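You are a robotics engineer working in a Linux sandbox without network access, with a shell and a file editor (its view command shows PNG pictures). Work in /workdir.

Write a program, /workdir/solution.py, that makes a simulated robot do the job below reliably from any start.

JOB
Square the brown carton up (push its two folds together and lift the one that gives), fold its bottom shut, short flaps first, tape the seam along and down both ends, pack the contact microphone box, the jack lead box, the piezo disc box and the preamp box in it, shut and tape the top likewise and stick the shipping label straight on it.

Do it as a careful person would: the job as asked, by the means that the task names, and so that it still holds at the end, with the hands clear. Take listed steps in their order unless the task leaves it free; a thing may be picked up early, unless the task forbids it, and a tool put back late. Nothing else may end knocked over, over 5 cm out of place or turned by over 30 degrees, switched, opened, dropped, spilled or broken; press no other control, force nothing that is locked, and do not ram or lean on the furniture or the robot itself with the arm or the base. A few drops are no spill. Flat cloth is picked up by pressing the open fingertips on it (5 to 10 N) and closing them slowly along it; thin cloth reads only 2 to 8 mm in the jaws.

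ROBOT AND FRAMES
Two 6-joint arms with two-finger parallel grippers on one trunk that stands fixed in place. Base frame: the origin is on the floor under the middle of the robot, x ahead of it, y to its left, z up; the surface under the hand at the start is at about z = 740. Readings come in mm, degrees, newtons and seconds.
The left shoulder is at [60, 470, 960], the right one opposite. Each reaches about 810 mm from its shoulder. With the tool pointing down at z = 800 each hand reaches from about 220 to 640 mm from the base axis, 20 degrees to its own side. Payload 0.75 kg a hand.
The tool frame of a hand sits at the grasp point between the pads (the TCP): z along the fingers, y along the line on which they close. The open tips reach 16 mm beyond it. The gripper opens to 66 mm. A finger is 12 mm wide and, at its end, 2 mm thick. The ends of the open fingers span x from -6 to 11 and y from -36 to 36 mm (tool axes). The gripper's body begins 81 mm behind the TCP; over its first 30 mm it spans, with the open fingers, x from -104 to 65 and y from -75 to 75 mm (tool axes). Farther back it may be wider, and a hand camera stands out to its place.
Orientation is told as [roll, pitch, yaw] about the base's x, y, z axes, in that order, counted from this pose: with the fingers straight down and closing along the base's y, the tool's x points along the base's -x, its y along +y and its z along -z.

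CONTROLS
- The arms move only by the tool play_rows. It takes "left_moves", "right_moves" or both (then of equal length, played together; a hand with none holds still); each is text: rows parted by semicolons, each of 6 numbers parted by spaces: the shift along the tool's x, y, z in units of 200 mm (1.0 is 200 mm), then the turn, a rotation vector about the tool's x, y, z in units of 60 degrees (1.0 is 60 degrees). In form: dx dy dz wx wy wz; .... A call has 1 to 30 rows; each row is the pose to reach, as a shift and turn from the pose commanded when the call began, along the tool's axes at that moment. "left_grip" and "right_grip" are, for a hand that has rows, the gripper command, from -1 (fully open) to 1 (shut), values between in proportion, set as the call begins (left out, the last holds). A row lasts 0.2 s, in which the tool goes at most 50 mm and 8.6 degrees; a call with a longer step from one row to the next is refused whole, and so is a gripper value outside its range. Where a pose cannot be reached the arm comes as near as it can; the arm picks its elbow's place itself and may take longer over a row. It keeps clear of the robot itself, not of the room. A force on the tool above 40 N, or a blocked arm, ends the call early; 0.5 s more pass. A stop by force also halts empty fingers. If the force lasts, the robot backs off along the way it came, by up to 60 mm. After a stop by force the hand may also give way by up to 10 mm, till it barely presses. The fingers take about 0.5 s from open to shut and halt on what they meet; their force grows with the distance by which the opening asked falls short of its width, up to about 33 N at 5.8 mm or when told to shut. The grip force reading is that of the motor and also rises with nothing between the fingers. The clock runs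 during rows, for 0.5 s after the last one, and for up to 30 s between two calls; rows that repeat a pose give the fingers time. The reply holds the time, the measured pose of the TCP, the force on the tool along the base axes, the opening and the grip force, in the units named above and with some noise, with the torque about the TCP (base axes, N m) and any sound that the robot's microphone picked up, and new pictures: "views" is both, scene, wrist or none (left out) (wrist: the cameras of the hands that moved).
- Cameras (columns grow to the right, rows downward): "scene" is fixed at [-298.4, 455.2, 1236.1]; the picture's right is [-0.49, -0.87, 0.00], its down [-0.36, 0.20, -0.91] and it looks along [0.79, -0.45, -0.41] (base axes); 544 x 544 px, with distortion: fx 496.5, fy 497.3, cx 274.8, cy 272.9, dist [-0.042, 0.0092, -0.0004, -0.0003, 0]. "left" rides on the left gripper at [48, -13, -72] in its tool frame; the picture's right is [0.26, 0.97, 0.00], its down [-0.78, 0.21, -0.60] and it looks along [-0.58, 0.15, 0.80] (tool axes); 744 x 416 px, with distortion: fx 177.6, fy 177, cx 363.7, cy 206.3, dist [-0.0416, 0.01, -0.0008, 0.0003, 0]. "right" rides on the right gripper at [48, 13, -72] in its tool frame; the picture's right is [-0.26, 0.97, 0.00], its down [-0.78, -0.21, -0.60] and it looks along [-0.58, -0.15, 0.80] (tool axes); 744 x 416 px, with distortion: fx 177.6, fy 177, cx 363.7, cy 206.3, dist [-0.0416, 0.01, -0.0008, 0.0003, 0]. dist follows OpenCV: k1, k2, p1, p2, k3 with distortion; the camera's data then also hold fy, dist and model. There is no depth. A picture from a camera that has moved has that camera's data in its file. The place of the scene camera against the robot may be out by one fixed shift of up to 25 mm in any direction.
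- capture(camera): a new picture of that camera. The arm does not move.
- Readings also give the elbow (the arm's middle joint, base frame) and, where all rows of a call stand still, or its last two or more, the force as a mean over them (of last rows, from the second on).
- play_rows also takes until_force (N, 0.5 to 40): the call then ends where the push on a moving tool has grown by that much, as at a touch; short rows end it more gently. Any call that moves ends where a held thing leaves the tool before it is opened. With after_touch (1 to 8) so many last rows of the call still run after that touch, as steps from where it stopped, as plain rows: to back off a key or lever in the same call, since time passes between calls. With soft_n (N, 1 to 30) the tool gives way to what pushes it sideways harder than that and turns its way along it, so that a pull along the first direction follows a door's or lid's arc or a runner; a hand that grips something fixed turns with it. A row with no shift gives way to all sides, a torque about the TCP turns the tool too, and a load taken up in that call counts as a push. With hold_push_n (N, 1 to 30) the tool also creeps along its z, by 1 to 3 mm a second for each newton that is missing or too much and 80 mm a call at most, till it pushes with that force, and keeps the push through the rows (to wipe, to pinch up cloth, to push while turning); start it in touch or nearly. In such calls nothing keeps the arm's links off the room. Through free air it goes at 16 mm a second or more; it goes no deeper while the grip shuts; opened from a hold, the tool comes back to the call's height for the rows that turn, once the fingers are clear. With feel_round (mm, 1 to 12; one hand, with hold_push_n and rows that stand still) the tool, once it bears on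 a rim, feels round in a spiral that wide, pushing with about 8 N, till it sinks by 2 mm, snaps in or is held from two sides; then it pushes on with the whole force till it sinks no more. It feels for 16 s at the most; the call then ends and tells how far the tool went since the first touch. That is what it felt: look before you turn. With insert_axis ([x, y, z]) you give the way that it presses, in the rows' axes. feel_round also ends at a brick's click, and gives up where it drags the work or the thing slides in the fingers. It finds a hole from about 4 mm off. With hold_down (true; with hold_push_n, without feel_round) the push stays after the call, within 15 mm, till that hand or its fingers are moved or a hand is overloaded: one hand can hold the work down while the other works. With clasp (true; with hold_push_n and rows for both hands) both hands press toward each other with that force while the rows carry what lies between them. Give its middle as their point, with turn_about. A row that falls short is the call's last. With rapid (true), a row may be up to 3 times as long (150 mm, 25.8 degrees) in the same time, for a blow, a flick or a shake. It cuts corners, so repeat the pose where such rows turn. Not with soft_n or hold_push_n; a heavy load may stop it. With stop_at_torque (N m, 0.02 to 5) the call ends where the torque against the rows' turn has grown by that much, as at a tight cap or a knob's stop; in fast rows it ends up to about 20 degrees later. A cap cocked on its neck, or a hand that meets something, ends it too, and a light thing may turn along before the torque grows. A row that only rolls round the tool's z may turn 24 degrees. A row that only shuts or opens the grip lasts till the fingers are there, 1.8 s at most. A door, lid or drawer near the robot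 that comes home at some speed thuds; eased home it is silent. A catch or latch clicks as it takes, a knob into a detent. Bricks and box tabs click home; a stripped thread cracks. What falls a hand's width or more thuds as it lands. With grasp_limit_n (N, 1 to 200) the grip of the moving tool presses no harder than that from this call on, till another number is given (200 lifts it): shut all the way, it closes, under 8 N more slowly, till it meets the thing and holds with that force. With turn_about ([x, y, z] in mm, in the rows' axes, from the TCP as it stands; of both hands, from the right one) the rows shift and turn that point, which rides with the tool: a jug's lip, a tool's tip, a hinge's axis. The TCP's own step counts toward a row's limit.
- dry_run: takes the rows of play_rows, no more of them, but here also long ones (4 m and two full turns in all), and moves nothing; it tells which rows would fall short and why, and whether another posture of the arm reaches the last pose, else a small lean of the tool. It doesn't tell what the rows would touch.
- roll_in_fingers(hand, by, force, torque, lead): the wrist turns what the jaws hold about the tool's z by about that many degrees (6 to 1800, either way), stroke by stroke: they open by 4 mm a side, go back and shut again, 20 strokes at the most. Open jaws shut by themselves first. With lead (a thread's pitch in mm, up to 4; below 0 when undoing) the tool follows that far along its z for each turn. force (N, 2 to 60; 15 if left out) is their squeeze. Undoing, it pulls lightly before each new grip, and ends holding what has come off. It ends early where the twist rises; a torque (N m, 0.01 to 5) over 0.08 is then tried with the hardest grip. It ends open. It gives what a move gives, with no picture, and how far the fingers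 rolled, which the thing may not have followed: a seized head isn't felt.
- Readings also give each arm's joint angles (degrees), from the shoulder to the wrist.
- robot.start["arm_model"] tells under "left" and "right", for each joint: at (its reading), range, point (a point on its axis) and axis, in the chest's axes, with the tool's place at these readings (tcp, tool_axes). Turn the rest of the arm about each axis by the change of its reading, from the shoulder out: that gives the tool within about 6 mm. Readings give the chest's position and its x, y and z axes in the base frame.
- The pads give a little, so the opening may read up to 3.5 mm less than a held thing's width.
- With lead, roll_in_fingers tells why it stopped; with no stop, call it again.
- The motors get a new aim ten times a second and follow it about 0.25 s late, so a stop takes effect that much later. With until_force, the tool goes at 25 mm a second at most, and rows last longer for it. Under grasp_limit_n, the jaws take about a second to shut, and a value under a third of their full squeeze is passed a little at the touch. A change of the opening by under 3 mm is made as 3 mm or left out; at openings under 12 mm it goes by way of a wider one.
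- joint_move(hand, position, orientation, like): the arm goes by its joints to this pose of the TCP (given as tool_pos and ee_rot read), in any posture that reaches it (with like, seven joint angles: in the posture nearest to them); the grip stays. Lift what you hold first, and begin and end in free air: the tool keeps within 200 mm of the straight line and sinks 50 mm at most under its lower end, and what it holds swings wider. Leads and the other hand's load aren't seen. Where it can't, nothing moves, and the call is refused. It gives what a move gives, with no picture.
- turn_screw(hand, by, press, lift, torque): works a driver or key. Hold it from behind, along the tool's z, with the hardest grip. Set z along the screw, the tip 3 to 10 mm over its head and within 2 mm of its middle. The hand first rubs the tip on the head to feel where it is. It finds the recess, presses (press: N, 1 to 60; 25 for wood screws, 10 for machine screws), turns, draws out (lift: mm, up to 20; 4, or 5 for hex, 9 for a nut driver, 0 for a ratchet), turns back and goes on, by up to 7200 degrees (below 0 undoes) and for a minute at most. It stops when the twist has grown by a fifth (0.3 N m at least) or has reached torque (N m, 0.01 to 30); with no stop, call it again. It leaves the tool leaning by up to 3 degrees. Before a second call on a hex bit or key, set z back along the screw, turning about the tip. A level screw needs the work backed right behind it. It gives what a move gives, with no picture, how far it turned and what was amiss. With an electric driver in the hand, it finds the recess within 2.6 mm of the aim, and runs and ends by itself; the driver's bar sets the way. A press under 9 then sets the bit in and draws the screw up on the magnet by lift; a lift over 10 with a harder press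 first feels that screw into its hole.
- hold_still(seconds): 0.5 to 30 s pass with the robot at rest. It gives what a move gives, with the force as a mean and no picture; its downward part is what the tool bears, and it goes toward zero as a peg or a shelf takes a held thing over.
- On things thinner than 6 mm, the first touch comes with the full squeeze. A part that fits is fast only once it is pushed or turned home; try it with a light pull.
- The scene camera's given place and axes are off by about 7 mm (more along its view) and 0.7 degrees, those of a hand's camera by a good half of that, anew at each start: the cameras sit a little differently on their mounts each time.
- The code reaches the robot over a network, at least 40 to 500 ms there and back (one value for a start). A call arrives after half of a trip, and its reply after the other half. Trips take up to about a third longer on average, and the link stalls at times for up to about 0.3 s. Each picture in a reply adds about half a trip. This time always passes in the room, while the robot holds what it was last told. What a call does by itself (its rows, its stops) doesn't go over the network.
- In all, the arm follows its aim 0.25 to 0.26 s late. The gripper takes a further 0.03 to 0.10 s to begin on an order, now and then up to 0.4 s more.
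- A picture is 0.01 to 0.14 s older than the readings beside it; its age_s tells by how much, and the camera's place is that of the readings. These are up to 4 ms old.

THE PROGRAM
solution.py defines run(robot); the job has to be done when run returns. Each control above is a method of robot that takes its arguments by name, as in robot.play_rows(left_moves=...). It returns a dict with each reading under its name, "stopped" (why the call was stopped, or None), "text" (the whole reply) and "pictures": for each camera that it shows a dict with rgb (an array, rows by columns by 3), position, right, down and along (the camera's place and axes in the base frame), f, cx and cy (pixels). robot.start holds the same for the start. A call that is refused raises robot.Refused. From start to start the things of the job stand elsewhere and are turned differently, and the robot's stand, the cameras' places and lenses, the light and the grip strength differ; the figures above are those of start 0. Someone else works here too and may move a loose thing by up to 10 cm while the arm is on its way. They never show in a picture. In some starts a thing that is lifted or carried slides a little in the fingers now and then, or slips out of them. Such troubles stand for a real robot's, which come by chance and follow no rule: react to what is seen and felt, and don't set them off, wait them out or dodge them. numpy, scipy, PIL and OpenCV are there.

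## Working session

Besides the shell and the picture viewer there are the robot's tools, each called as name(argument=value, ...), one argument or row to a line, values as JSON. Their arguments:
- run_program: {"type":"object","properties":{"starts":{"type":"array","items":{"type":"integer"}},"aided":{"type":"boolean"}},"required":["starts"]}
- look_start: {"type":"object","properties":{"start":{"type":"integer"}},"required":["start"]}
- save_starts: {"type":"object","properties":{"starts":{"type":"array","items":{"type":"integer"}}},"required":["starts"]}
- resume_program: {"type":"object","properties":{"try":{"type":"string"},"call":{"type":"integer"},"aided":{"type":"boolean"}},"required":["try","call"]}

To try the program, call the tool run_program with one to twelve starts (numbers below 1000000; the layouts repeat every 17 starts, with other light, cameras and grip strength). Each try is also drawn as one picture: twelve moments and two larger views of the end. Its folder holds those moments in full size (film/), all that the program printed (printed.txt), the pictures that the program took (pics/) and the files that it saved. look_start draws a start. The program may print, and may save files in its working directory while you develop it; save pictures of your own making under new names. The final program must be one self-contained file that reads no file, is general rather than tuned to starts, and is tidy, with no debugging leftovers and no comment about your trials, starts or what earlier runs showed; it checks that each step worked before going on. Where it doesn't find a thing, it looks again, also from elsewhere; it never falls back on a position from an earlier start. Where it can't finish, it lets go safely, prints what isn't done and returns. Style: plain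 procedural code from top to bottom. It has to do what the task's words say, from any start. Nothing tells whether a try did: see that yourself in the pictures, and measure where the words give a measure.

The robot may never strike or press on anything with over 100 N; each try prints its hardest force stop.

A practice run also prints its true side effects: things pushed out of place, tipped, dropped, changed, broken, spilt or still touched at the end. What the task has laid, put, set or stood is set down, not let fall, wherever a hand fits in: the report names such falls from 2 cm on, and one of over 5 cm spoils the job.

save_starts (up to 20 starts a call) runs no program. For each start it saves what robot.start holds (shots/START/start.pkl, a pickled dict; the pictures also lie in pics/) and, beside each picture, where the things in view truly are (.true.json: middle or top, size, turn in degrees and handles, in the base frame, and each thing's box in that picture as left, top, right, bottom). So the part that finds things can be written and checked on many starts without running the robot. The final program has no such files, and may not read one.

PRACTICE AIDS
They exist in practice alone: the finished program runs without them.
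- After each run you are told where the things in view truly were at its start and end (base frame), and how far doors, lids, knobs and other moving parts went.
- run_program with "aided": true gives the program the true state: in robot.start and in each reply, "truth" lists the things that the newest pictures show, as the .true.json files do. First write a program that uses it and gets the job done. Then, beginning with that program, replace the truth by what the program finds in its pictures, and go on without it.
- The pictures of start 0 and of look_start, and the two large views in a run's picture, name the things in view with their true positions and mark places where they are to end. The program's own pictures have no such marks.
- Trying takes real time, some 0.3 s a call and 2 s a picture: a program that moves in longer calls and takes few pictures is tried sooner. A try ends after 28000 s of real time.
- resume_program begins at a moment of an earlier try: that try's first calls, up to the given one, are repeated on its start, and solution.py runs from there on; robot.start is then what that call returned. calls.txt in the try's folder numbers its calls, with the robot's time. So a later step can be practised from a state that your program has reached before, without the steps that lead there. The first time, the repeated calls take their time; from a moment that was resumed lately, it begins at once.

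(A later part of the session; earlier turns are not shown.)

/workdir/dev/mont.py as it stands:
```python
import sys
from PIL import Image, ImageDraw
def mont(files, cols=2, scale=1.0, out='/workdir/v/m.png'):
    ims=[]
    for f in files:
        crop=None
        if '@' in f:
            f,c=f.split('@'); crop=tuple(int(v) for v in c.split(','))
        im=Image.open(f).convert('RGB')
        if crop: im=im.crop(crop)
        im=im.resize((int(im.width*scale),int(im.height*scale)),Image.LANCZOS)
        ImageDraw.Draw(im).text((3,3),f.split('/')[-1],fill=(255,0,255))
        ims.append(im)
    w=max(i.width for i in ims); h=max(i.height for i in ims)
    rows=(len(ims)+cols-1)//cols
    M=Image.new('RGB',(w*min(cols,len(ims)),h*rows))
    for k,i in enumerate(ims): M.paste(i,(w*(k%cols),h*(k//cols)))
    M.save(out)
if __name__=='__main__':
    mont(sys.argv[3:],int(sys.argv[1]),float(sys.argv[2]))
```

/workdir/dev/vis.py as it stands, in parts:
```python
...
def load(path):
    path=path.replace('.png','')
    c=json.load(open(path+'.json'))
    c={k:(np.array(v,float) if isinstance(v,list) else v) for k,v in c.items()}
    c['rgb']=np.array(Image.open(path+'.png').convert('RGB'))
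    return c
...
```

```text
truly, at the start (base frame, mm): brown carton middle [425.0, 85.0, 742.0], turned -90.0 degrees; contact microphone box middle [596.0, 409.0, 767.0], turned -77.0 degrees; brown carton inside top [382.0, 85.0, 818.0], turned -90.0 degrees; jack lead box middle [487.0, 449.0, 765.0], turned -171.0 degrees; piezo disc box middle [566.0, 288.0, 763.0], turned -48.0 degrees; preamp box middle [464.0, 299.0, 766.0], turned 98.0 degrees; shipping label middle [448.0, -424.0, 815.0], turned -102.0 degrees; order board middle [464.0, 355.0, 744.0], turned -84.0 degrees; brown carton back bottom flap middle [338.0, -65.0, 751.0], turned to 0.0 degrees (shut 90.0, open 0.0); brown carton right bottom flap middle [342.0, -95.0, 744.0], turned to -0.0 degrees (shut 90.0, open 0.0); brown carton left wall middle [425.0, 115.0, 748.0], turned to 2.0 degrees (shut 90.0, open 0.0); brown carton left bottom flap middle [342.0, 115.0, 748.0], turned to 0.0 degrees (shut 90.0, open 0.0); brown carton back wall middle [425.0, -65.0, 751.0], turned to 178.0 degrees (shut 90.0, open 0.0); brown carton front bottom flap middle [338.0, 85.0, 742.0], turned to 0.0 degrees (shut 90.0, open 0.0); brown carton left top flap middle [507.0, 115.0, 748.0], turned to 0.0 degrees (shut 90.0, open 0.0); brown carton front top flap middle [511.0, 85.0, 742.0], turned to 0.0 degrees (shut 90.0, open 0.0)
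truly, at the end (base frame, mm): brown carton middle [428.0, 24.0, 790.0], turned -39.0 degrees; shipping label middle [360.0, -65.0, 840.0], turned 52.0 degrees; red tape gun middle [413.0, -262.0, 769.0], turned 10.0 degrees; label feeder middle [473.0, -429.0, 777.0], turned -102.0 degrees; order board middle [464.0, 355.0, 744.0], turned -84.0 degrees; brown carton back top flap middle [360.0, -70.0, 838.0], turned to 90.3 degrees (shut 90.0, open 0.0); brown carton back wall middle [336.0, -99.0, 790.0], turned to 92.3 degrees (shut 90.0, open 0.0); brown carton right top flap middle [434.0, -82.0, 833.0], turned to 91.0 degrees (shut 90.0, open 0.0); brown carton right wall middle [465.0, -105.0, 790.0], turned to 87.7 degrees (shut 90.0, open 0.0); brown carton front top flap middle [404.0, -6.0, 838.0], turned to 90.3 degrees (shut 90.0, open 0.0); brown carton left top flap middle [329.0, 6.0, 832.0], turned to 93.0 degrees (shut 90.0, open 0.0); brown carton left wall middle [299.0, 29.0, 790.0], turned to 87.7 degrees (shut 90.0, open 0.0)
truly, parts that move: brown carton back bottom flap turns from 90 (shut) to 0 (open) degrees: 0 at the start, -23.7 to 90.5 on the way, 90.2 at the end; brown carton right bottom flap turns from 90 (shut) to 0 (open) degrees: -0 at the start, -0.7 to 154.6 on the way, 89.7 at the end; brown carton left wall turns from 90 (shut) to 0 (open) degrees: 2 at the start, 2 to 135 on the way, 87.7 at the end; brown carton left bottom flap turns from 90 (shut) to 0 (open) degrees: 0 at the start, 0 to 153.5 on the way, 89.9 at the end; brown carton back wall turns from 90 (shut) to 0 (open) degrees: 178 at the start, 45 to 178 on the way, 92.3 at the end; brown carton front bottom flap turns from 90 (shut) to 0 (open) degrees: 0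 at the start, -1.5 to 90.5 on the way, 90.2 at the end; brown carton left top flap turns from 90 (shut) to 0 (open) degrees: 0 at the start, -1.6 to 155.6 on the way, 93 at the end; brown carton front top flap turns from 90 (shut) to 0 (open) degrees: 0 at the start, -49.5 to 90.4 on the way, 90.3 at the end
The carton is packed, taped and labelled.

start 310: the program ran to its end; ended at 1186 s after 605 calls; force stops 0; side effects: none; picture: runs/118_start310/film.png
truly, at the start (base frame, mm): brown carton middle [425.0, 85.0, 742.0], turned -90.0 degrees; contact microphone box middle [535.0, 446.0, 767.0], turned 92.0 degrees; brown carton inside top [382.0, 85.0, 818.0], turned -90.0 degrees; jack lead box middle [384.0, 455.0, 765.0], turned 76.0 degrees; piezo disc box middle [552.0, 274.0, 763.0], turned -151.0 degrees; preamp box middle [358.0, 351.0, 766.0], turned -29.0 degrees; shipping label middle [425.0, -417.0, 815.0], turned -87.0 degrees; brown carton back bottom flap middle [338.0, -65.0, 751.0], turned to 0.0 degrees (shut 90.0, open 0.0); order board middle [426.0, 363.0, 744.0], turned -93.0 degrees; brown carton right bottom flap middle [342.0, -95.0, 744.0], turned to -0.0 degrees (shut 90.0, open 0.0); brown carton front bottom flap middle [338.0, 85.0, 742.0], turned to 0.0 degrees (shut 90.0, open 0.0); brown carton left bottom flap middle [342.0, 115.0, 748.0], turned to 0.0 degrees (shut 90.0, open 0.0); brown carton back wall middle [425.0, -65.0, 751.0], turned to 178.0 degrees (shut 90.0, open 0.0); brown carton left wall middle [425.0, 115.0, 748.0], turned to 2.0 degrees (shut 90.0, open 0.0); brown carton back top flap middle [511.0, -65.0, 751.0], turned to 0.0 degrees (shut 90.0, open 0.0); brown carton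 front top flap middle [511.0, 85.0, 742.0], turned to 0.0 degrees (shut 90.0, open 0.0)
truly, at the end (base frame, mm): brown carton middle [427.0, 18.0, 790.0], turned -40.0 degrees; shipping label middle [358.0, -65.0, 840.0], turned 50.0 degrees; label feeder middle [451.0, -415.0, 777.0], turned -87.0 degrees; order board middle [426.0, 363.0, 744.0], turned -93.0 degrees; red tape gun middle [440.0, -257.0, 769.0], turned 11.0 degrees; brown carton back top flap middle [349.0, -67.0, 838.0], turned to 90.3 degrees (shut 90.0, open 0.0); brown carton right top flap middle [429.0, -82.0, 834.0], turned to 90.6 degrees (shut 90.0, open 0.0); brown carton back wall middle [324.0, -96.0, 790.0], turned to 88.0 degrees (shut 90.0, open 0.0); brown carton right wall middle [457.0, -108.0, 790.0], turned to 92.0 degrees (shut 90.0, open 0.0); brown carton left top flap middle [322.0, 4.0, 832.0], turned to 92.8 degrees (shut 90.0, open 0.0); brown carton front top flap middle [403.0, -11.0, 838.0], turned to 90.3 degrees (shut 90.0, open 0.0); brown carton left wall middle [294.0, 30.0, 790.0], turned to 92.0 degrees (shut 90.0, open 0.0); brown carton back bottom flap middle [349.0, -67.0, 742.0], turned to 90.0 degrees (shut 90.0, open 0.0); brown carton front bottom flap middle [403.0, -11.0, 742.0], turned to 90.0 degrees (shut 90.0, open 0.0)
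truly, parts that move: brown carton back bottom flap turns from 90 (shut) to 0 (open) degrees: 0 at the start, -17.9 to 90.4 on the way, 90 at the end; brown carton right bottom flap turns from 90 (shut) to 0 (open) degrees: -0 at the start, -0.3 to 154.9 on the way, 89.7 at the end; brown carton front bottom flap turns from 90 (shut) to 0 (open) degrees: 0 at the start, -0.6 to 90.6 on the way, 90 at the end; brown carton left bottom flap turns from 90 (shut) to 0 (open) degrees: 0 at the start, 0 to 156.7 on the way, 89.9 at the end; brown carton back wall turns from 90 (shut) to 0 (open) degrees: 178 at the start, 45 to 178 on the way, 88 at the end; brown carton left wall turns from 90 (shut) to 0 (open) degrees: 2 at the start, 2 to 135 on the way, 92 at the end; brown carton back top flap turns from 90 (shut) to 0 (open) degrees: 0 at the start, -55.1 to 90.4 on the way, 90.3 at the end; brown carton front top flap turns from 90 (shut) to 0 (open) degrees: 0 at the start, -57.2 to 90.4 on the way, 90.3 at the end
The carton is packed, taped and labelled.

start 311: the program ran to its end; ended at 1197 s after 612 calls; force stops 0; side effects: none; picture: runs/118_start311/film.png
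truly, at the start (base frame, mm): brown carton middle [425.0, 85.0, 742.0], turned -90.0 degrees; contact microphone box middle [535.0, 412.0, 767.0], turned -105.0 degrees; brown carton inside top [382.0, 85.0, 818.0], turned -90.0 degrees; jack lead box middle [349.0, 453.0, 763.0], turned 117.0 degrees; piezo disc box middle [431.0, 240.0, 762.0], turned -80.0 degrees; preamp box middle [400.0, 323.0, 766.0], turned -79.0 degrees; shipping label middle [445.0, -431.0, 815.0], turned -95.0 degrees; order board middle [439.0, 347.0, 744.0], turned -88.0 degrees; brown carton back bottom flap middle [338.0, -65.0, 751.0], turned to 0.0 degrees (shut 90.0, open 0.0); brown carton front bottom flap middle [338.0, 85.0, 742.0], turned to 0.0 degrees (shut 90.0, open 0.0); brown carton left bottom flap middle [342.0, 115.0, 748.0], turned to 0.0 degrees (shut 90.0, open 0.0); brown carton back wall middle [425.0, -65.0, 751.0], turned to 178.0 degrees (shut 90.0, open 0.0); brown carton left wall middle [425.0, 115.0, 748.0], turned to 2.0 degrees (shut 90.0, open 0.0); brown carton left top flap middle [507.0, 115.0, 748.0], turned to 0.0 degrees (shut 90.0, open 0.0); brown carton back top flap middle [511.0, -65.0, 751.0], turned to 0.0 degrees (shut 90.0, open 0.0); brown carton front top flap middle [511.0, 85.0, 742.0], turned to 0.0 degrees (shut 90.0, open 0.0)
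truly, at the end (base frame, mm): brown carton middle [432.0, 23.0, 790.0], turned -37.0 degrees; shipping label middle [364.0, -65.0, 840.0], turned 53.0 degrees; order board middle [439.0, 347.0, 744.0], turned -88.0 degrees; red tape gun middle [447.0, -254.0, 769.0], turned 5.0 degrees; label feeder middle [471.0, -433.0, 777.0], turned -95.0 degrees; brown carton back top flap middle [358.0, -66.0, 838.0], turned to 90.4 degrees (shut 90.0, open 0.0); brown carton back wall middle [335.0, -96.0, 790.0], turned to 87.9 degrees (shut 90.0, open 0.0); brown carton right top flap middle [439.0, -77.0, 832.0], turned to 93.4 degrees (shut 90.0, open 0.0); brown carton right wall middle [468.0, -102.0, 790.0], turned to 92.1 degrees (shut 90.0, open 0.0); brown carton front top flap middle [409.0, -8.0, 838.0], turned to 90.4 degrees (shut 90.0, open 0.0); brown carton left top flap middle [328.0, 4.0, 831.0], turned to 94.9 degrees (shut 90.0, open 0.0); brown carton left wall middle [299.0, 28.0, 790.0], turned to 92.1 degrees (shut 90.0, open 0.0)
truly, parts that move: brown carton back bottom flap turns from 90 (shut) to 0 (open) degrees: 0 at the start, -22.6 to 90.4 on the way, 90 at the end; brown carton front bottom flap turns from 90 (shut) to 0 (open) degrees: 0 at the start, -1.1 to 90.4 on the way, 90.1 at the end; brown carton left bottom flap turns from 90 (shut) to 0 (open) degrees: 0 at the start, -0.8 to 150.5 on the way, 89.7 at the end; brown carton back wall turns from 90 (shut) to 0 (open) degrees: 178 at the start, 45 to 178 on the way, 87.9 at the end; brown carton left wall turns from 90 (shut) to 0 (open) degrees: 2 at the start, 2 to 135 on the way, 92.1 at the end; brown carton left top flap turns from 90 (shut) to 0 (open) degrees: 0 at the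 start, -1.4 to 158.4 on the way, 94.9 at the end; brown carton back top flap turns from 90 (shut) to 0 (open) degrees: 0 at the start, -52.2 to 90.5 on the way, 90.4 at the end; brown carton front top flap turns from 90 (shut) to 0 (open) degrees: 0 at the start, -54.2 to 90.4 on the way, 90.4 at the end
The carton is packed, taped and labelled.
```

```bash
cd /workdir && md5sum solution.py solution_118.py; ls runs/118_start305 runs/118_start305/pics | tail -40; tail -50 runs/118_start305/calls.txt | cut -c1-220; cat runs/118_start305/printed.txt
```

```text
2b83d433ed725961cf6fe57fdd39662b  solution.py
2b83d433ed725961cf6fe57fdd39662b  solution_118.py
372_right.json
372_right.png
373_scene.json
373_scene.png
382_left.json
382_left.png
383_right.json
383_right.png
385_left.json
385_left.png
386_scene.json
386_scene.png
388_left.json
388_left.png
389_scene.json
389_scene.png
397_left.json
397_left.png
398_scene.json
398_scene.png
401_left.json
401_left.png
402_scene.json
402_scene.png
411_left.json
411_left.png
412_scene.json
412_scene.png
414_left.json
414_left.png
415_scene.json
415_scene.png
425_left.json
425_left.png
426_scene.json
426_scene.png
429_left.json
429_left.png
430_scene.json
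430_scene.png
362 739.5 s play_rows
363 740.6 s play_rows
364 740.8 s capture
365 741.2 s capture
366 743.6 s play_rows
367 744.7 s play_rows
368 747.1 s play_rows
369 750.0 s play_rows
370 753.7 s play_rows
371 754.8 s play_rows
372 755.8 s joint_move
373 761.0 s play_rows
374 761.2 s capture
375 761.5 s capture
376 768.1 s play_rows
377 768.3 s capture
378 768.7 s capture
379 770.9 s play_rows
380 772.1 s play_rows
381 774.2 s play_rows
382 776.9 s play_rows
383 779.7 s play_rows
384 781.2 s play_rows
385 782.2 s joint_move
386 786.6 s play_rows
387 790.9 s play_rows
388 791.1 s capture
389 791.5 s capture
390 795.9 s play_rows
391 799.8 s play_rows
392 800.0 s capture
393 800.4 s capture
394 802.3 s play_rows
395 804.6 s play_rows
396 807.3 s play_rows
397 810.7 s play_rows
398 811.7 s joint_move
399 817.1 s play_rows
400 818.1 s joint_move
401 822.2 s play_rows
402 824.2 s play_rows
403 825.3 s play_rows
404 826.4 s play_rows
405 827.5 s play_rows
406 829.7 s play_rows
407 831.4 s play_rows
408 832.9 s play_rows
409 835.0 s play_rows
410 836.0 s joint_move
411 841.3 s play_rows
Stopped, because there is no free way for the arms. Not done: packing the boxes; folding the top's short flaps; shutting and taping the top; sticking the label on.
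```

View /workdir/runs/118_start305/film.png

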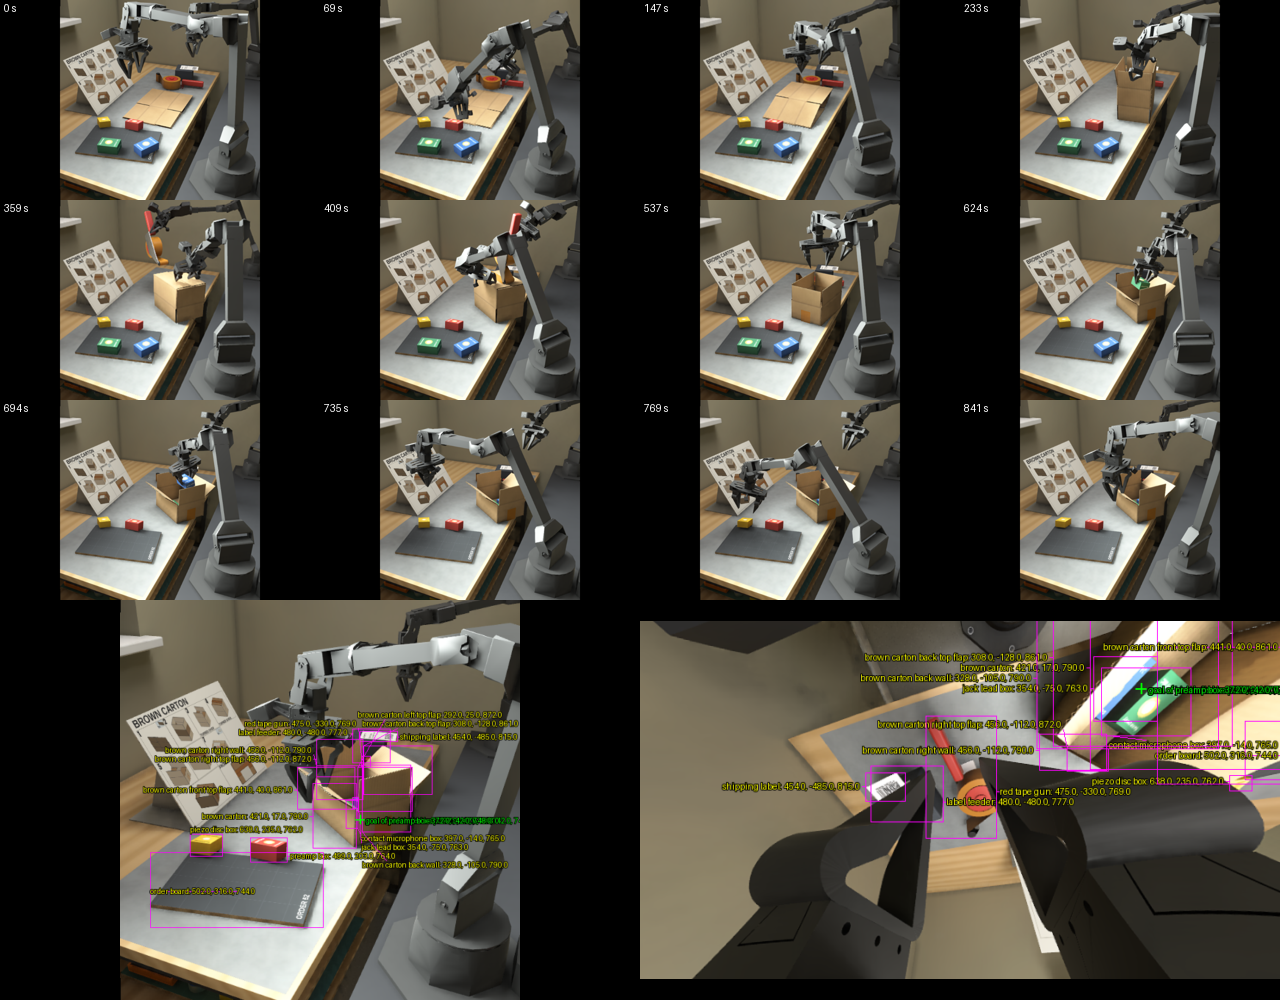

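```bash
cd /workdir && cd runs/118_start305/pics && python3 - <<'E'
import json,glob
for f in sorted(glob.glob('*_left.json'), key=lambda f:int(f.split('_')[0]))[-9:]:
    d=json.load(open(f)); print(f,[round(x) for x in d['position']],[round(x,2) for x in d['along']])
E
cd /workdir; P=runs/118_start305/pics; python3 dev/mont.py 2 1 $P/385_left.png $P/388_left.png $P/397_left.png $P/401_left.png $P/411_left.png $P/414_left.png $P/425_left.png $P/429_left.png; sed -n 985,1055p solution.py
```

```text
382_left.json [304, 8, 976] [0.58, -0.49, -0.65]
385_left.json [523, 282, 1036] [0.71, -0.18, -0.68]
388_left.json [558, 276, 900] [0.68, -0.37, -0.64]
397_left.json [521, 280, 1036] [0.7, -0.18, -0.69]
401_left.json [569, 287, 901] [0.59, -0.46, -0.66]
411_left.json [517, 284, 1037] [0.71, -0.18, -0.69]
414_left.json [571, 294, 909] [0.42, -0.6, -0.68]
425_left.json [512, 283, 1036] [0.71, -0.18, -0.68]
429_left.json [589, 300, 909] [0.37, -0.65, -0.66]


def empty(h):
    S["holding"][h], S["held"][h], S["load"][h], S["contact"][h] = None, np.zeros((0, 4)), (0.0, ZERO), 16 * EZ


def release(h, z=None):
    """Note that a thing has left a hand and lies below it, with its middle at the height z or else as high as at first."""
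    name, (p, R), (place, axes) = S["holding"][h], where(h), S["grasp"][h]
    WORLD[name] = dict(zip("xy", p + R @ place), z=z or S["origin"][name][1]["z"], phi=bearing(R @ axes[:, 0]), roll=0, pitch=0)
    empty(h)


def lay_back(h):
    """Lay what a hand holds down where it lay at first."""
    way, first = S["origin"][S["holding"][h]]
    down, above = (shifted(pose, pose_of(first)[0] - way[0][1] @ S["grasp"][h][0] - way[0][0]) for pose in way)
    near, close = line(down, above, (0.5, 0.1))
    reach({h: [above, down]})
    go({h: near}, 12)
    settle([h])
    go({h: close}, 8)
    release(h)
    go({h: shifted(down, -2 * EZ)}, 5)
    grip([h], opening(h) + 32, grasp_limit_n=200)
    go({h: near}, 12)


def holds(h, width):
    return abs(opening(h) - width + 1) < 4


def bring(h, pose):
    """The tool pose that brings what the hand holds to a pose."""
    p, R = S["grasp"][h]
    return pose[0] - pose[1] @ R.T @ p, pose[1] @ R.T


def look_in_hand(h, name, spreads, cameras):
    """Measure how a thing sits in the hand. Tells whether it showed."""
    (p, R), (place, axes) = where(h), S["grasp"][h]
    WORLD[name] = dict(base=(p + R @ place, R @ axes), x=0, y=0, z=0, phi=0, roll=0, pitch=0)
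    empty(h)
    shown = locate(name, [snap(camera) for camera in cameras], spreads, 0)
    place, axes = pose_of(WORLD.pop(name))
    carry(h, name, (R.T @ (place - p), R.T @ axes))
    return shown


def mount_unknowns(camera):
    spreads = np.repeat((4, 0.3) if camera in HANDS else (12, 0.7), 3)
    return [(S["mount"][camera], i, spread) for i, spread in enumerate(spreads)]


def fit_arms(views):
    """Fit the joints' offsets and the hand cameras' mounts to many views of the flat carton. Tells whether the views then agree."""
    unknowns = unknowns_of("carton", dict(x=15, y=15, phi=5))
    for h in HANDS:
        S["offset"][h][:] = S["mount"][h][:] = 0
        unknowns += [(S["offset"][h], i, spread) for i, spread in enumerate((1, 0.5, 0.5, 3, 2, 3))] + mount_unknowns(h)
    for scales in ((6, 4, 3, 2), (1, 1, 1)):
        refine(["carton"], views, unknowns, scales)
        for view in views:
            mask(view)
    return np.percentile([support("carton", [view]) for view in views], 15) > 0.6


def fit_scene(view):
    """Shift and turn the scene camera till it shows the flat carton where that lies. Tells whether it does."""
    mount, fits = S["mount"]["scene"], []
    mount[:] = 0
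```

View /workdir/v/m.png

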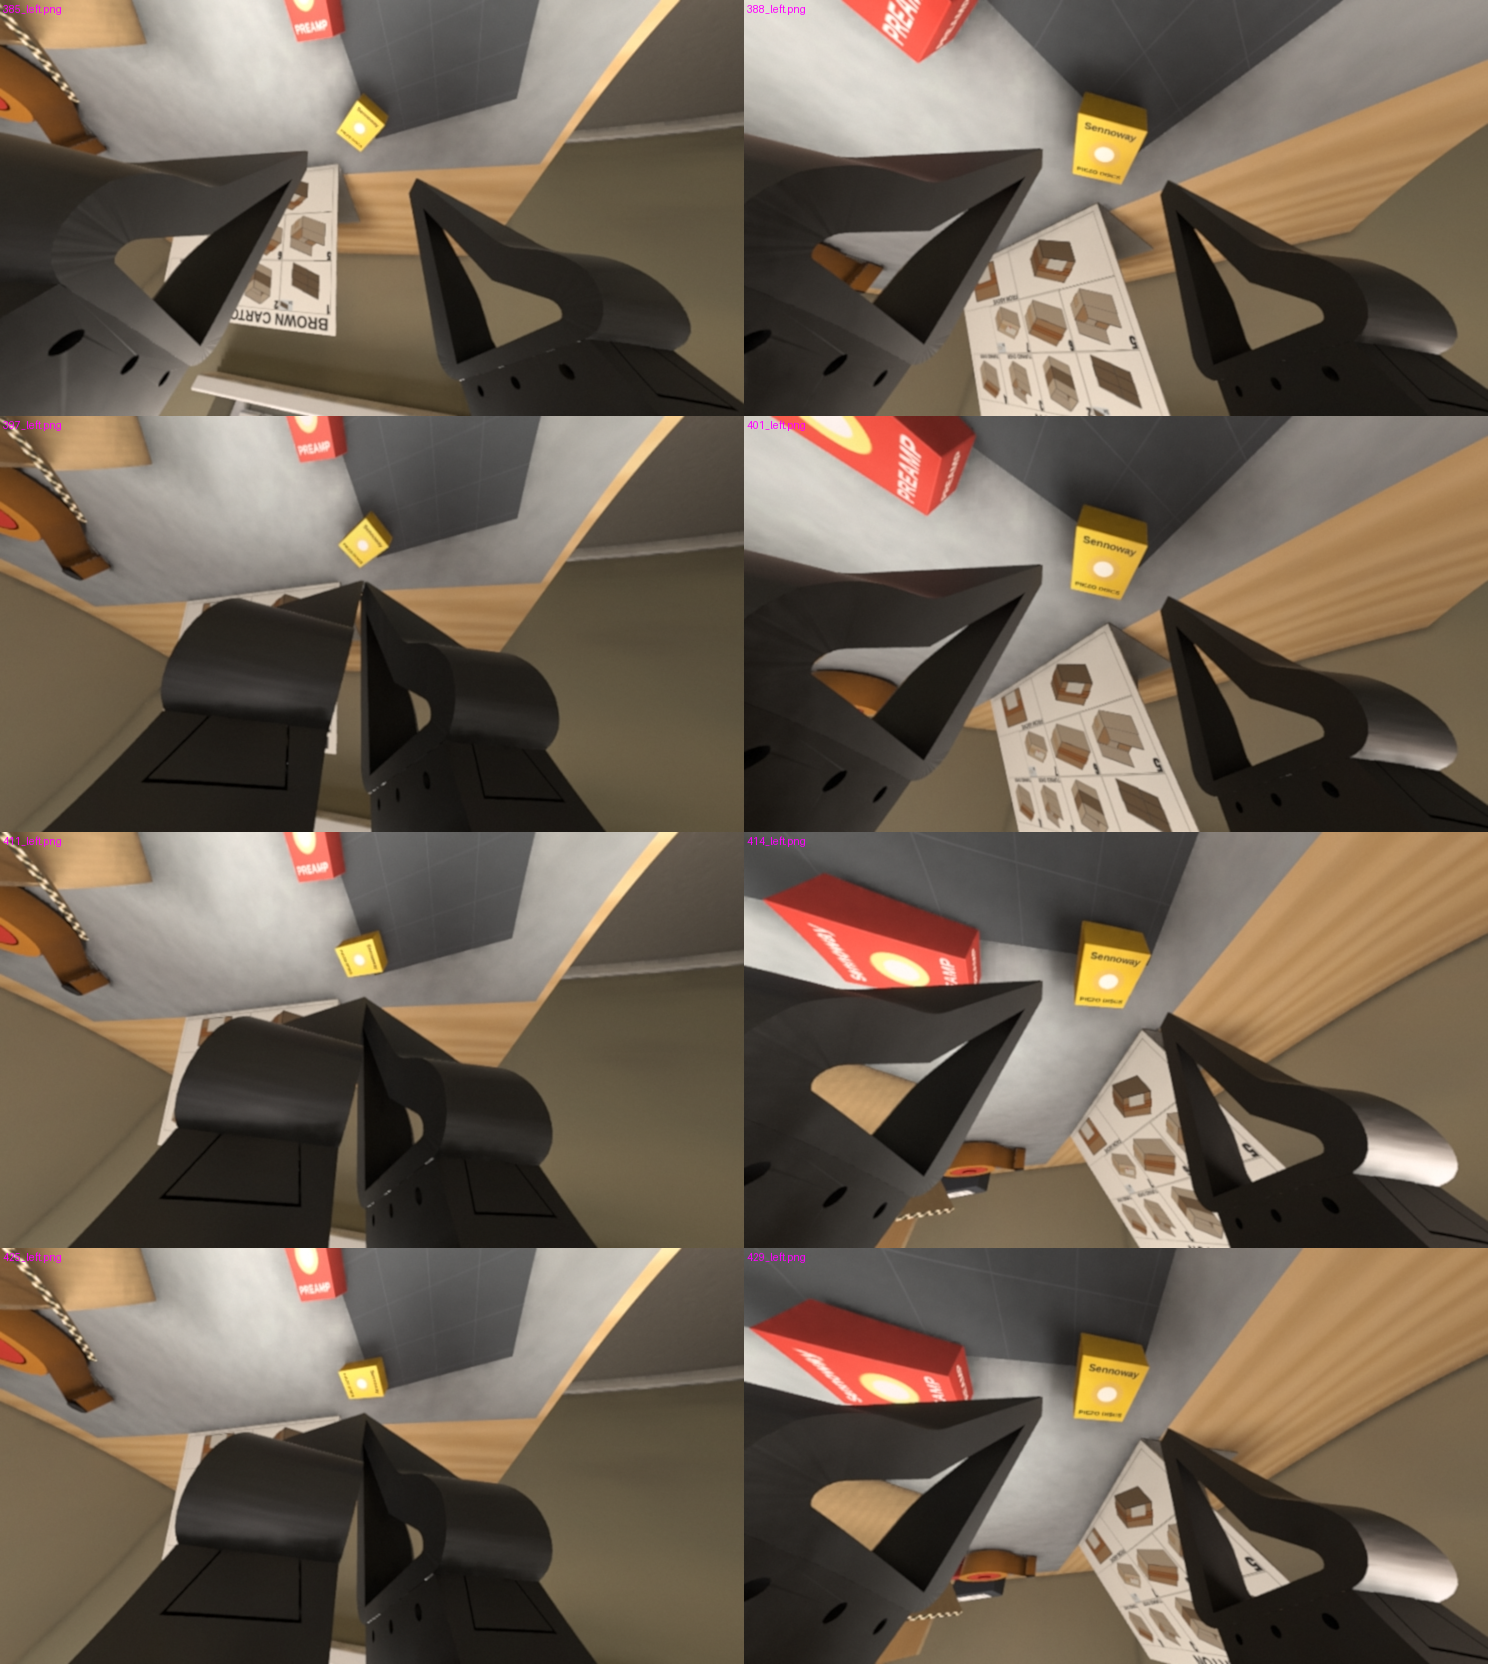

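```bash
cd /workdir && for d in runs/*_start*; do s=${d##*start}; if [ $((s % 17)) = 16 ]; then echo $d $(wc -l < $d/calls.txt); fi; done; cat src/dbg.py; cat mk.sh r.sh s.sh l.sh; cat dev/fa.py
```

```text
runs/053_start16 9
runs/054_start16 45
runs/092_start33 953
runs/095_start33 259
runs/096_start33 259
runs/098_start33 279
runs/099_start50 701
runs/107_start220 721
runs/108_start237 1270
runs/116_start237 719
runs/118_start305 411
# ---------------------------------------------------------------- dev only
import json, pickle, glob, os, time


def log(s):
    with open("log.txt", "a") as f:
        f.write(s + "\n" * bool(s))


def after_call(rows):
    rep = S["last"]
    S["news"] = S.get("news", "") + " ".join(l for l in rep["text"].splitlines() if l.startswith("heard"))
    extra = [l for l in rep["text"].split("\n") if not l.startswith(("time_s", "left_", "right_", "chest", "truth", "picture", "scene", "heard: rip", "heard: snap")) and "joints allow" not in l]
    extra = [l for l in extra if l and not l.startswith(("stops so far", "hardest press"))]
    if extra:
        log("   !! %.1f " % rep["time_s"] + " / ".join(extra)[:130])


def show(tag="", hands=HANDS):
    r = S["last"]
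    s = "%s t=%.1f" % (tag, r["time_s"])
    for h in hands:
        p = where(h)[0]
        s += " | %s %s off %s F %s w %.1f" % (h[0], np.round(p).astype(int).tolist(), np.round(p - aim(h)[0]).astype(int).tolist(), np.round(r[h + "_ft_force"]).astype(int).tolist(), r[h + "_grip_width"])
    log(s.replace(", ", ","))


def keep_shot(camera, r):
    S.setdefault("shots", []).append(dict(cam=camera, pic=r["pictures"][camera], motors={h: motors(h) for h in HANDS}, width={h: opening(h) for h in HANDS}, truth=r.get("truth"), t=S["last"]["time_s"], world={k: dict(v) for k, v in WORLD.items()}))


def overlay(view, names, zoom=1):
    im = np.clip(view["rgb"], 0, 255)
    im = np.where((view["free"] < 300)[..., None], 0.6 * im + V(60, 0, 60), im).astype(np.uint8)
    im = cv2.resize(im, None, fx=zoom, fy=zoom, interpolation=cv2.INTER_CUBIC)
    for name in names:
        ids, pixels, out, ends = contour(name, view)
        if len(ids):
            good = edges_near(name, view, pixels, out, 1, 2)[1].max(axis=1) > 0.15
            for p, e, g in zip(pixels, ends, good):
                cv2.circle(im, tuple(int(round(v)) for v in ((p + 0.5) * zoom - 0.5) * 16), 14 + 6 * zoom, ((0, 255, 0) if g else (255, 0, 0)) if e else ((0, 255, 255) if g else (0, 0, 255)), -1, cv2.LINE_AA, 4)
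    return im


def sheet(images, cols, path):
    h, w = max(i.shape[0] for i in images), max(i.shape[1] for i in images)
    M = np.zeros((h * -(-len(images) // cols), w * min(cols, len(images)), 3), np.uint8)
    for k, im in enumerate(images):
        M[h * (k // cols):h * (k // cols) + im.shape[0], w * (k % cols):w * (k % cols) + im.shape[1]] = im
    cv2.imwrite(path, M[..., ::-1])


TRUE_NAMES = {"gun": "red tape gun", "label": "shipping label"}


def true_carton(T):
    W = {k.replace("brown carton", "").strip(): v for k, v in T.items() if k.startswith("brown carton")}
    s = ""
    for a, b in (("", "back wall"), ("left wall", "right wall")):
        if a in W and b in W:
            s = "%s" % np.round((V(*W[a]["centre"]) + W[b]["centre"]) / 2).astype(int).tolist()
    if "" in W: s += " yaw %.0f tilt %.0f" % (W[""]["yaw"], W[""]["tilt"])
    if "left wall" in W and "right wall" in W: s += " phi %.0f" % bearing(V(*W["left wall"]["centre"]) - W["right wall"]["centre"])
    th = [W[k]["now"] for k in ("left wall", "right wall") if k in W]
    s += " th %s" % ("%.0f" % th[0] if th else "?")
    for end in ("bottom", "top"):
        s += " %s " % end[0] + "/".join("%.0f" % W[k]["now"] if k in W else "?" for k in ("%s %s flap" % (side, end) for side in ("back", "left", "front", "right")))
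    return s.replace(", ", ",")


def truth_now(n):
    return {t["name"]: t for shot in S.get("shots", [])[-n:] for t in shot["truth"] or []}


def report(name, views, share, tries):
    T, t = truth_now(len(views)), WORLD[name]
    s = "  see#%d %s %.2f%s [%.0f,%.0f,%.0f] phi %.0f" % (len(S["shots"]), name[:6], share, "*" * (tries > 1), t["x"], t["y"], t["z"], t["phi"])
    if name == "carton":
        s += " th %.0f " % t["theta"] + "/".join("%.0f" % t["upper%d" % i] for i in range(4)) + " || " + true_carton(T)
    elif TRUE_NAMES.get(name, name) in T:
        tr = T[TRUE_NAMES.get(name, name)]
        p, R = pose_of(t)
        s += " tilt %.0f || err %s yaw %.0f tilt %s" % (np.degrees(np.arccos(R[2, 2])), np.round(p + R @ V(45, 17.5, 0) * (name == "gun") - tr["centre"]).astype(int).tolist(), wrap(t["phi"] - tr["yaw"] - 90 * (name != "gun"), 180), tr["tilt"])
    log(s)
    if name == "carton" or share < 0.7 or S.get("draw"):
        sheet([overlay(v, [name]) for v in views[-3:]], 3, "see_%03d_%s.jpg" % (len(S["shots"]), name[:3]))


def true_roller(tag, top, u, cam="scene"):
    r = S["robot"].capture(camera=cam); T = {t["name"]: t for t in r.get("truth") or []}
    p, R = where("right"); C = np.column_stack([u, np.cross(u, EZ), EZ])
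    s = "  %s read %s F %s w %.1f" % (tag, (C.T @ (p + R @ S["contact"]["right"] - top)).round().astype(int).tolist(), (C.T @ S["last"]["right_ft_force"]).round().astype(int).tolist(), opening("right"))
    if "red tape gun" in T:
        g, hd = V(*T["red tape gun"]["centre"]), V(*T["red tape gun"]["handles"][0])
        a = unit(g - hd); z = R @ S["grasp"]["right"][1][:, 2]; z = unit(z - a * (z @ a)); x = spin(-9.94 * z) @ a
        s += " true %s lean %.0f tip %.0f" % ((C.T @ (g + 141.5 * x - 50.5 * np.cross(z, x) - top)).round().astype(int).tolist(), np.degrees(np.arctan2(-x @ u, -x[2])), np.degrees(np.arcsin(z[2])))
    for k, o in (("brown carton left wall", 106.75 * u), ("brown carton", -76.75 * C[:, 1])):
        if k in T: s += " c %s" % (C.T @ (T[k]["centre"] - o - top))[:2].round().astype(int).tolist(); break
    s += " L%s" % (C.T @ lag("left")).round().astype(int).tolist()
    if S.get("joints"): s += " q%s e%s way%s" % (S["q"]["right"].round().astype(int).tolist(), (motors("right") + S["offset"]["right"] - S["q"]["right"]).round(1).tolist(), S["way"]["right"].round().astype(int).tolist())
    log(s.replace(", ", ",") + " " + S.pop("news", "").replace("heard: ", "").replace("rip, ", "r").replace("rip", "r"))


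def save_state(tag):
    state = {k: v for k, v in S.items() if k not in ("robot", "shots", "last")}; state["saved"] = S["last"]["time_s"]
    while os.path.exists("state_%s.pkl" % tag): tag += "+"
    pickle.dump((state, WORLD), open("state_%s.pkl" % tag, "wb"))
    log("== %s t=%.1f" % (tag, S["last"]["time_s"]))


def load_state(robot, run, tag):
    state, world = pickle.load(open("/workdir/runs/%s/state_%s.pkl" % (run, tag), "rb"))
    S.update(state, robot=robot, last=robot.start, shots=[])
    assert abs(state.get("saved", robot.start["time_s"]) - robot.start["time_s"]) < 0.25, state["saved"]
    WORLD.update(world); S.setdefault("grasp", {}); WORLD["carton"].setdefault("sway", 0)
    if int(run[:3]) <= 60: S["props"][0] = (LEAFLET, S["props"][0][1] - 335 * EX, np.eye(3))
    if int(run[:3]) <= 60: WORLD["gun"].update(zip("xy", pose_of(WORLD["gun"])[0] - pose_of(WORLD["gun"])[1] @ V(80.5, 24.8, 0)))


def dump_shots():
    shots = S.get("shots", [])
    for shot in shots:
        if shot["pic"] is not None and shot["pic"]["rgb"].ndim == 3:
            shot["pic"] = dict(shot["pic"], rgb=cv2.imencode(".png", shot["pic"]["rgb"])[1].ravel())
    pickle.dump(shots, open("shots.pkl", "wb"))


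def guarded(job):
    import traceback
    try:
        job()
    except Exception:
        log(" | ".join(l.strip() for l in traceback.format_exc().splitlines()[-12:] if "~~" not in l and "^^" not in l and "File" not in l)[-400:])
    dump_shots()




def why(paths, width, *but):
    names = ["table", "slab", "baseL", "baseR"] + ["prop%d" % i for i in range(len(S["props"]))] + ["wall"]
    names += ["%s%d" % (n[:6], i) for n in WORLD if n not in but for i in range(len(parts_of(n, WORLD[n])))]
    solids, out = planes(FIXTURES + things_about(*but)), []
    for h, path in paths.items():
        plan = trace(h, path)
        if not plan:
            out.append("%s unreachable" % h); continue
        g, k, b = min((gaps(balls(h, q, width)[i:i + 1], solids).min(), k, i) for k, q in enumerate(plan) for i in range(2 * len(FINGER_BALLS), len(balls(h, q, width))))
        ball = balls(h, plan[k], width)[b:b + 1]
        out.append("%s %.0f %s step %d/%d ball %d at %s" % (h[0], g, names[gaps(ball, solids).argmin()], k, len(plan), b - 2 * len(FINGER_BALLS), ball[0, :3].round().astype(int).tolist()))
    log("  room " + " | ".join(out))


def peek(tag, cams=("scene", "right")):
    views = [snap(c) for c in cams]
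    show(tag); log("     " + true_carton(truth_now(len(cams))))
    S.setdefault("peeks", []).append(np.hstack([cv2.resize(np.clip(v["rgb"], 0, 255).astype(np.uint8)[(slice(150, 400), slice(100, 400)) if v["camera"] == "scene" else (slice(0, 416), slice(122, 622))], (360, 300)) for v in views]))
    cv2.putText(S["peeks"][-1], tag, (3, 14), 0, 0.5, (255, 255, 0), 1)
    sheet(S["peeks"][-12:], 4 // len(cams), "peek.jpg")


def ends_peek():
    top, u, v = carton_top()
    turn_to({"right": (top - 108 * u - 40 * EZ, 200, 75, 35), "left": (top + 108 * u - 40 * EZ, 200, 0, 40)})
    ends_draw({h: snap(h) for h in HANDS})


def ends_draw(views):
    top, u, v = carton_top()
    ims = []
    for h, s in (("right", -1), ("left", 1)):
        view = views[h]
        a, z = np.meshgrid(np.arange(-90, 90, 0.5), np.arange(10, -110, -0.5))
        ims.append(np.clip(sample(view["rgb"], project(view, top + s * 108.5 * u + a[..., None] * v * -s + z[..., None] * EZ)) * 1.3, 0, 255).astype(np.uint8))
        a, b = np.meshgrid(np.arange(-125, 125, 0.7), np.arange(84, -84, -0.7))
        ims.append(np.clip(sample(view["rgb"], project(view, top + 2 * EZ - a[..., None] * u + b[..., None] * v)), 0, 255).astype(np.uint8))
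    S.setdefault("ends", []).extend(ims)
    sheet(S["ends"], 4, "ends.jpg")


def true_label():
    T = {t["name"]: t for c in ("scene", "left") for t in S["robot"].capture(camera=c).get("truth") or []}
    if "shipping label" in T and "brown carton left wall" in T:
        t = T["shipping label"]; top, u, v = carton_top()
        u = heading(wrap(T["brown carton"]["yaw"] - bearing(u), 180) + bearing(u)) if "brown carton" in T else u
        d = V(*t["centre"]) - T["brown carton left wall"]["centre"] + 106.75 * u
        log("   label along %.0f across %.0f yaw %.0f tilt %s z %s" % (d @ u, d @ np.cross(u, EZ), wrap(t["yaw"] + 90 - bearing(u), 180), t["tilt"], t["foot_top_z"]))


def load_any(robot):
    best = None
    S["last"] = robot.start
    for f in sorted(glob.glob("/workdir/runs/*/state_*.pkl"))[::-1]:
        if int(f.split("/")[3][:3]) < 75: continue
        state, world = pickle.load(open(f, "rb"))
        d = abs(state["saved"] - robot.start["time_s"]) + sum(np.abs(state["q"][h] - state["offset"][h] - motors(h)).sum() for h in HANDS) / 100
        if best is None or d < best[0] - 1e-9: best = (d, f, state, world)
    S.update(best[2], robot=robot, last=robot.start, shots=[]); WORLD.update(best[3])
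    upgrade(WORLD["carton"]); S.setdefault("blind", [])
    if "origin" not in best[2]: S["origin"], S["holding"] = {}, {h: None for h in HANDS}
    S["origin"] = {k: v for k, v in S["origin"].items() if isinstance(v[0][0], tuple)}
    S["origin"] = {k: (v[0], v[1] if isinstance(v[1], dict) or np.ndim(v[1]) else V(*v[0][0][0][:2] - V(4, 0), v[1])) for k, v in S["origin"].items()}
    S["origin"] = {k: (v[0], v[1] if isinstance(v[1], dict) else dict(zip("xyz", v[1]), phi=bearing(v[0][0][1][:, 0]), roll=0, pitch=0)) for k, v in S["origin"].items()}
    log("loaded %s %.2f" % (best[1][14:], best[0]))
    return best[1].split("state_")[1][:-4]


def upgrade(c):
    if "lower" in c: c.update(flaps("lower", *(c["lower"] + c.get("sway", 0) * V(1, 0, -1, 0)))); del c["lower"]
    return c
#!/bin/bash
# dev build: ./mk.sh [extra dev files]; the numbered src files, dbg.py, then the extras
cd /workdir/src && cat [1-9]*.py dbg.py $(for f in "$@"; do echo ../dev/$f; done) > ../solution.py && python3 -m py_compile ../solution.py
#!/bin/bash
# ./r.sh 'python statements' [dev files] -> builds a solution that loads whichever saved state fits the resumed moment (its name is in `tag`)
cd /workdir; python3 -c 'import sys; print("JOBTEXT = %r" % sys.argv[1])' "$1" > dev/fr.py; shift; ./mk.sh "$@" fr.py fb.py
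#!/bin/bash
# one-line digest of each log of a run
cd /workdir
for d in runs/$1*; do r=$(basename $d); echo -n "$r: "; ./l.sh $r | grep -E "^==|tails|FAILED|DROPPED|MOVED|unseen|!!|Error" | grep -v "held thing left the tool; the commanded" | sed -E -e 's/^== ([^ ]*) t=[0-9.]* call ([0-9]*)/\1:\2/; s/^ +//' | cut -c1-110 | tr '\n' ' ' | cut -c1-${2:-700}; echo; done
#!/bin/bash
# newest log (or run $1), with the call number of each saved state
d=${1:+$(ls -d /workdir/runs/$1/ 2>/dev/null || ls -d /workdir/runs/$1*/ | head -1)}; d=${d:-$(ls -d /workdir/runs/*/ | tail -1)}; echo $d
python3 - $d <<'PY'
import sys,re
d=sys.argv[1]; calls=[l.split() for l in open(d+"calls.txt") if l[0].isdigit() and "capture" not in l]
for l in open(d+"log.txt"):
    m=re.match(r"== \S+ t=([\d.]+)",l)
    print(l.rstrip()[:200]+(" call %s"%min(calls,key=lambda c:abs(float(c[1])-float(m[1])))[0] if m else ""))
PY
_run = run
def run(robot):
    guarded(lambda: _run(robot))
```

```bash
cd /workdir && cat src/90pack.py | sed -n 75,175p
```

```text
        (0, -14, 54, 10, 0, 30, 3, 0), (0, -38, 54, 24, 0, 30, 4, 2), (0, -60, 54, 28, 0, 30, 2, 4), (0, -85, 56, 25, 0, 30, 0, 5),
        (0, -105, 56, 15, 0, 30, -1, 5), (0, -60, 56, 15, 0, 30, 0, 0), (0, -25, 105, 15, 0, 30, 0, 0))]
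    if not reach_for("carton", UPRIGHT, paths_of(poses, keys), 40):
        return
    glide(poses, keys[:2], 5)
    grip(HANDS, 0)
    show("pinch")  #dbg
    if min(map(opening, HANDS)) < 1:
        grip(HANDS, 40)
        withdraw(HANDS, 55 * EZ)
        return
    glide(poses, keys[1:3], 2)
    glide(poses, keys[2:4], 12)
    glide(poses, keys[3:5], 4)
    grip(HANDS, 30)
    glide(poses, keys[4:], 5, pushes)
    c.update(zip(("x", "y", "phi"), place), upper0=-50, upper2=-50)


def pitched(roll, pitch):
    """Tool axes that point down, leaning about the x axis by roll and toward it by pitch."""
    return spin(roll * EX) @ frame(V(-sind(pitch), 0, -cosd(pitch)), EX)


def slot_pose(name):
    """The tool's pose that sets the held box down in its slot. The hand leans clear of the carton's wall."""
    (top, u, v), (across, turn, roll, pitch, under), (place, axes) = carton_top(), SLOTS[name], S["grasp"]["left"]
    R = about_z(bearing(u) + turn) @ pitched(roll, pitch)
    return level(top, FLOOR + under + np.abs(R @ axes)[2] @ BOXES[name] / 2) + across * v - R @ place, R


def box_grasp(name):
    """The tool's pose for the best grip across a box's width."""
    (p, R), height, choices = pose_of(WORLD[name]), BOXES[name][2], []
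    for turn, roll, pitch in ((a, b, c) for a in (0, 180) for b in (0, -12, 12) for c in (6, 15, 24)):
        grasp = tip(p + R[:, 2] * (height / 2 - min(height - 9 - abs(roll) / 2, 22)), R @ about_z(turn) @ pitched(roll, pitch))
        path = [shifted(grasp, -70 * grasp[1][:, 2]), grasp, shifted(grasp, 80 * EZ)]
        q = posture("left", path)
        if q is not None:
            room = min(headroom({"left": path}, 66, name), finger_room(grasp, 66, name))
            choices.append((2 * min(room, 6) - abs(pitch - 15) / 3 - abs(roll) / 2 - abs(q[5]) / 30 + min(q[2] - 55, 0) / 2, grasp))
    if not choices:
        raise Failed("the %s is out of reach" % name)
    log("  grasp score %.0f" % max(c[0] for c in choices))  #dbg
    return max(choices, key=lambda choice: choice[0])[1]


def pick_box(name):
    """Pick a box up with the left hand. Tells whether it is in the jaws."""
    h = "left"
    find(name, LOOSE, [h])
    for _ in range(3):
        grasp, (p, R) = box_grasp(name), pose_of(WORLD[name])
        held = R.T @ (grasp[0] - p), R.T @ grasp[1]
        reach({h: [shifted(grasp, -70 * grasp[1][:, 2]), grasp, shifted(grasp, 80 * EZ)]}, {h: 66})
        settle([h])
        if not locate(name, [snap(h), snap("scene")], LOOSE):
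            return False
        if norm(middle_of(name) - p) < 10 and angle_between(pose_of(WORLD[name])[1], R) < 12:
            break
    p, R = pose_of(WORLD[name])
    grasp = p + R @ held[0], R @ held[1]
    go({h: shifted(grasp, -35 * grasp[1][:, 2])}, 14)
    settle([h])
    if go({h: grasp}, 7):
        grip([h], 0, 6, grasp_limit_n=14)
    show("held", [h])  #dbg
    if not holds(h, BOXES[name][1]):
        grip([h], 66)
    withdraw([h], 80 * EZ)
    if not holds(h, BOXES[name][1]):
        return False
    take(h, name, (grasp, aim(h)), (grasp[1].T @ (p - grasp[0]), grasp[1].T @ R))
    return True


def put_box(name):
    """Set the held box down in its slot. Tells whether it was still in the jaws by then."""
    h, width, (across, turn) = "left", BOXES[name][1], SLOTS[name][:2]
    put, (top, u, v) = slot_pose(name), carton_top()
    above = level(top, 910) + 25 * u + across / 3 * v, put[1]
    reach({h: [above, put]})
    settle([h])
    look_in_hand(h, name, BOX_IN_HAND, [h, "right"])
    locate("carton", [snap(camera) for camera in ("right", "scene")], UPRIGHT)
    if holds(h, width):
        put = slot_pose(name)
        empty(h); why({h: [shifted(put, 50 * EZ), put]}, width + 7, *BOXES); carry(h, name, S["grasp"][h])  #dbg
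        go({h: shifted(put, -42 * put[1][:, 2] * cosd(turn) + 36 * EZ * abs(sind(turn)))}, 16)
        settle([h])
        go({h: put}, 6)
        show("put", [h])  #dbg
    held = holds(h, width)
    release(h, FLOOR + SLOTS[name][4] + BOXES[name][2] / 2)
    grip([h], width + 7, grasp_limit_n=200)
    go({h: shifted(aim(h), -40 * put[1][:, 2])}, 10)
    go({h: above})
    locate(name, [snap(h), snap("right")], LOOSE, 0)
    return held
```

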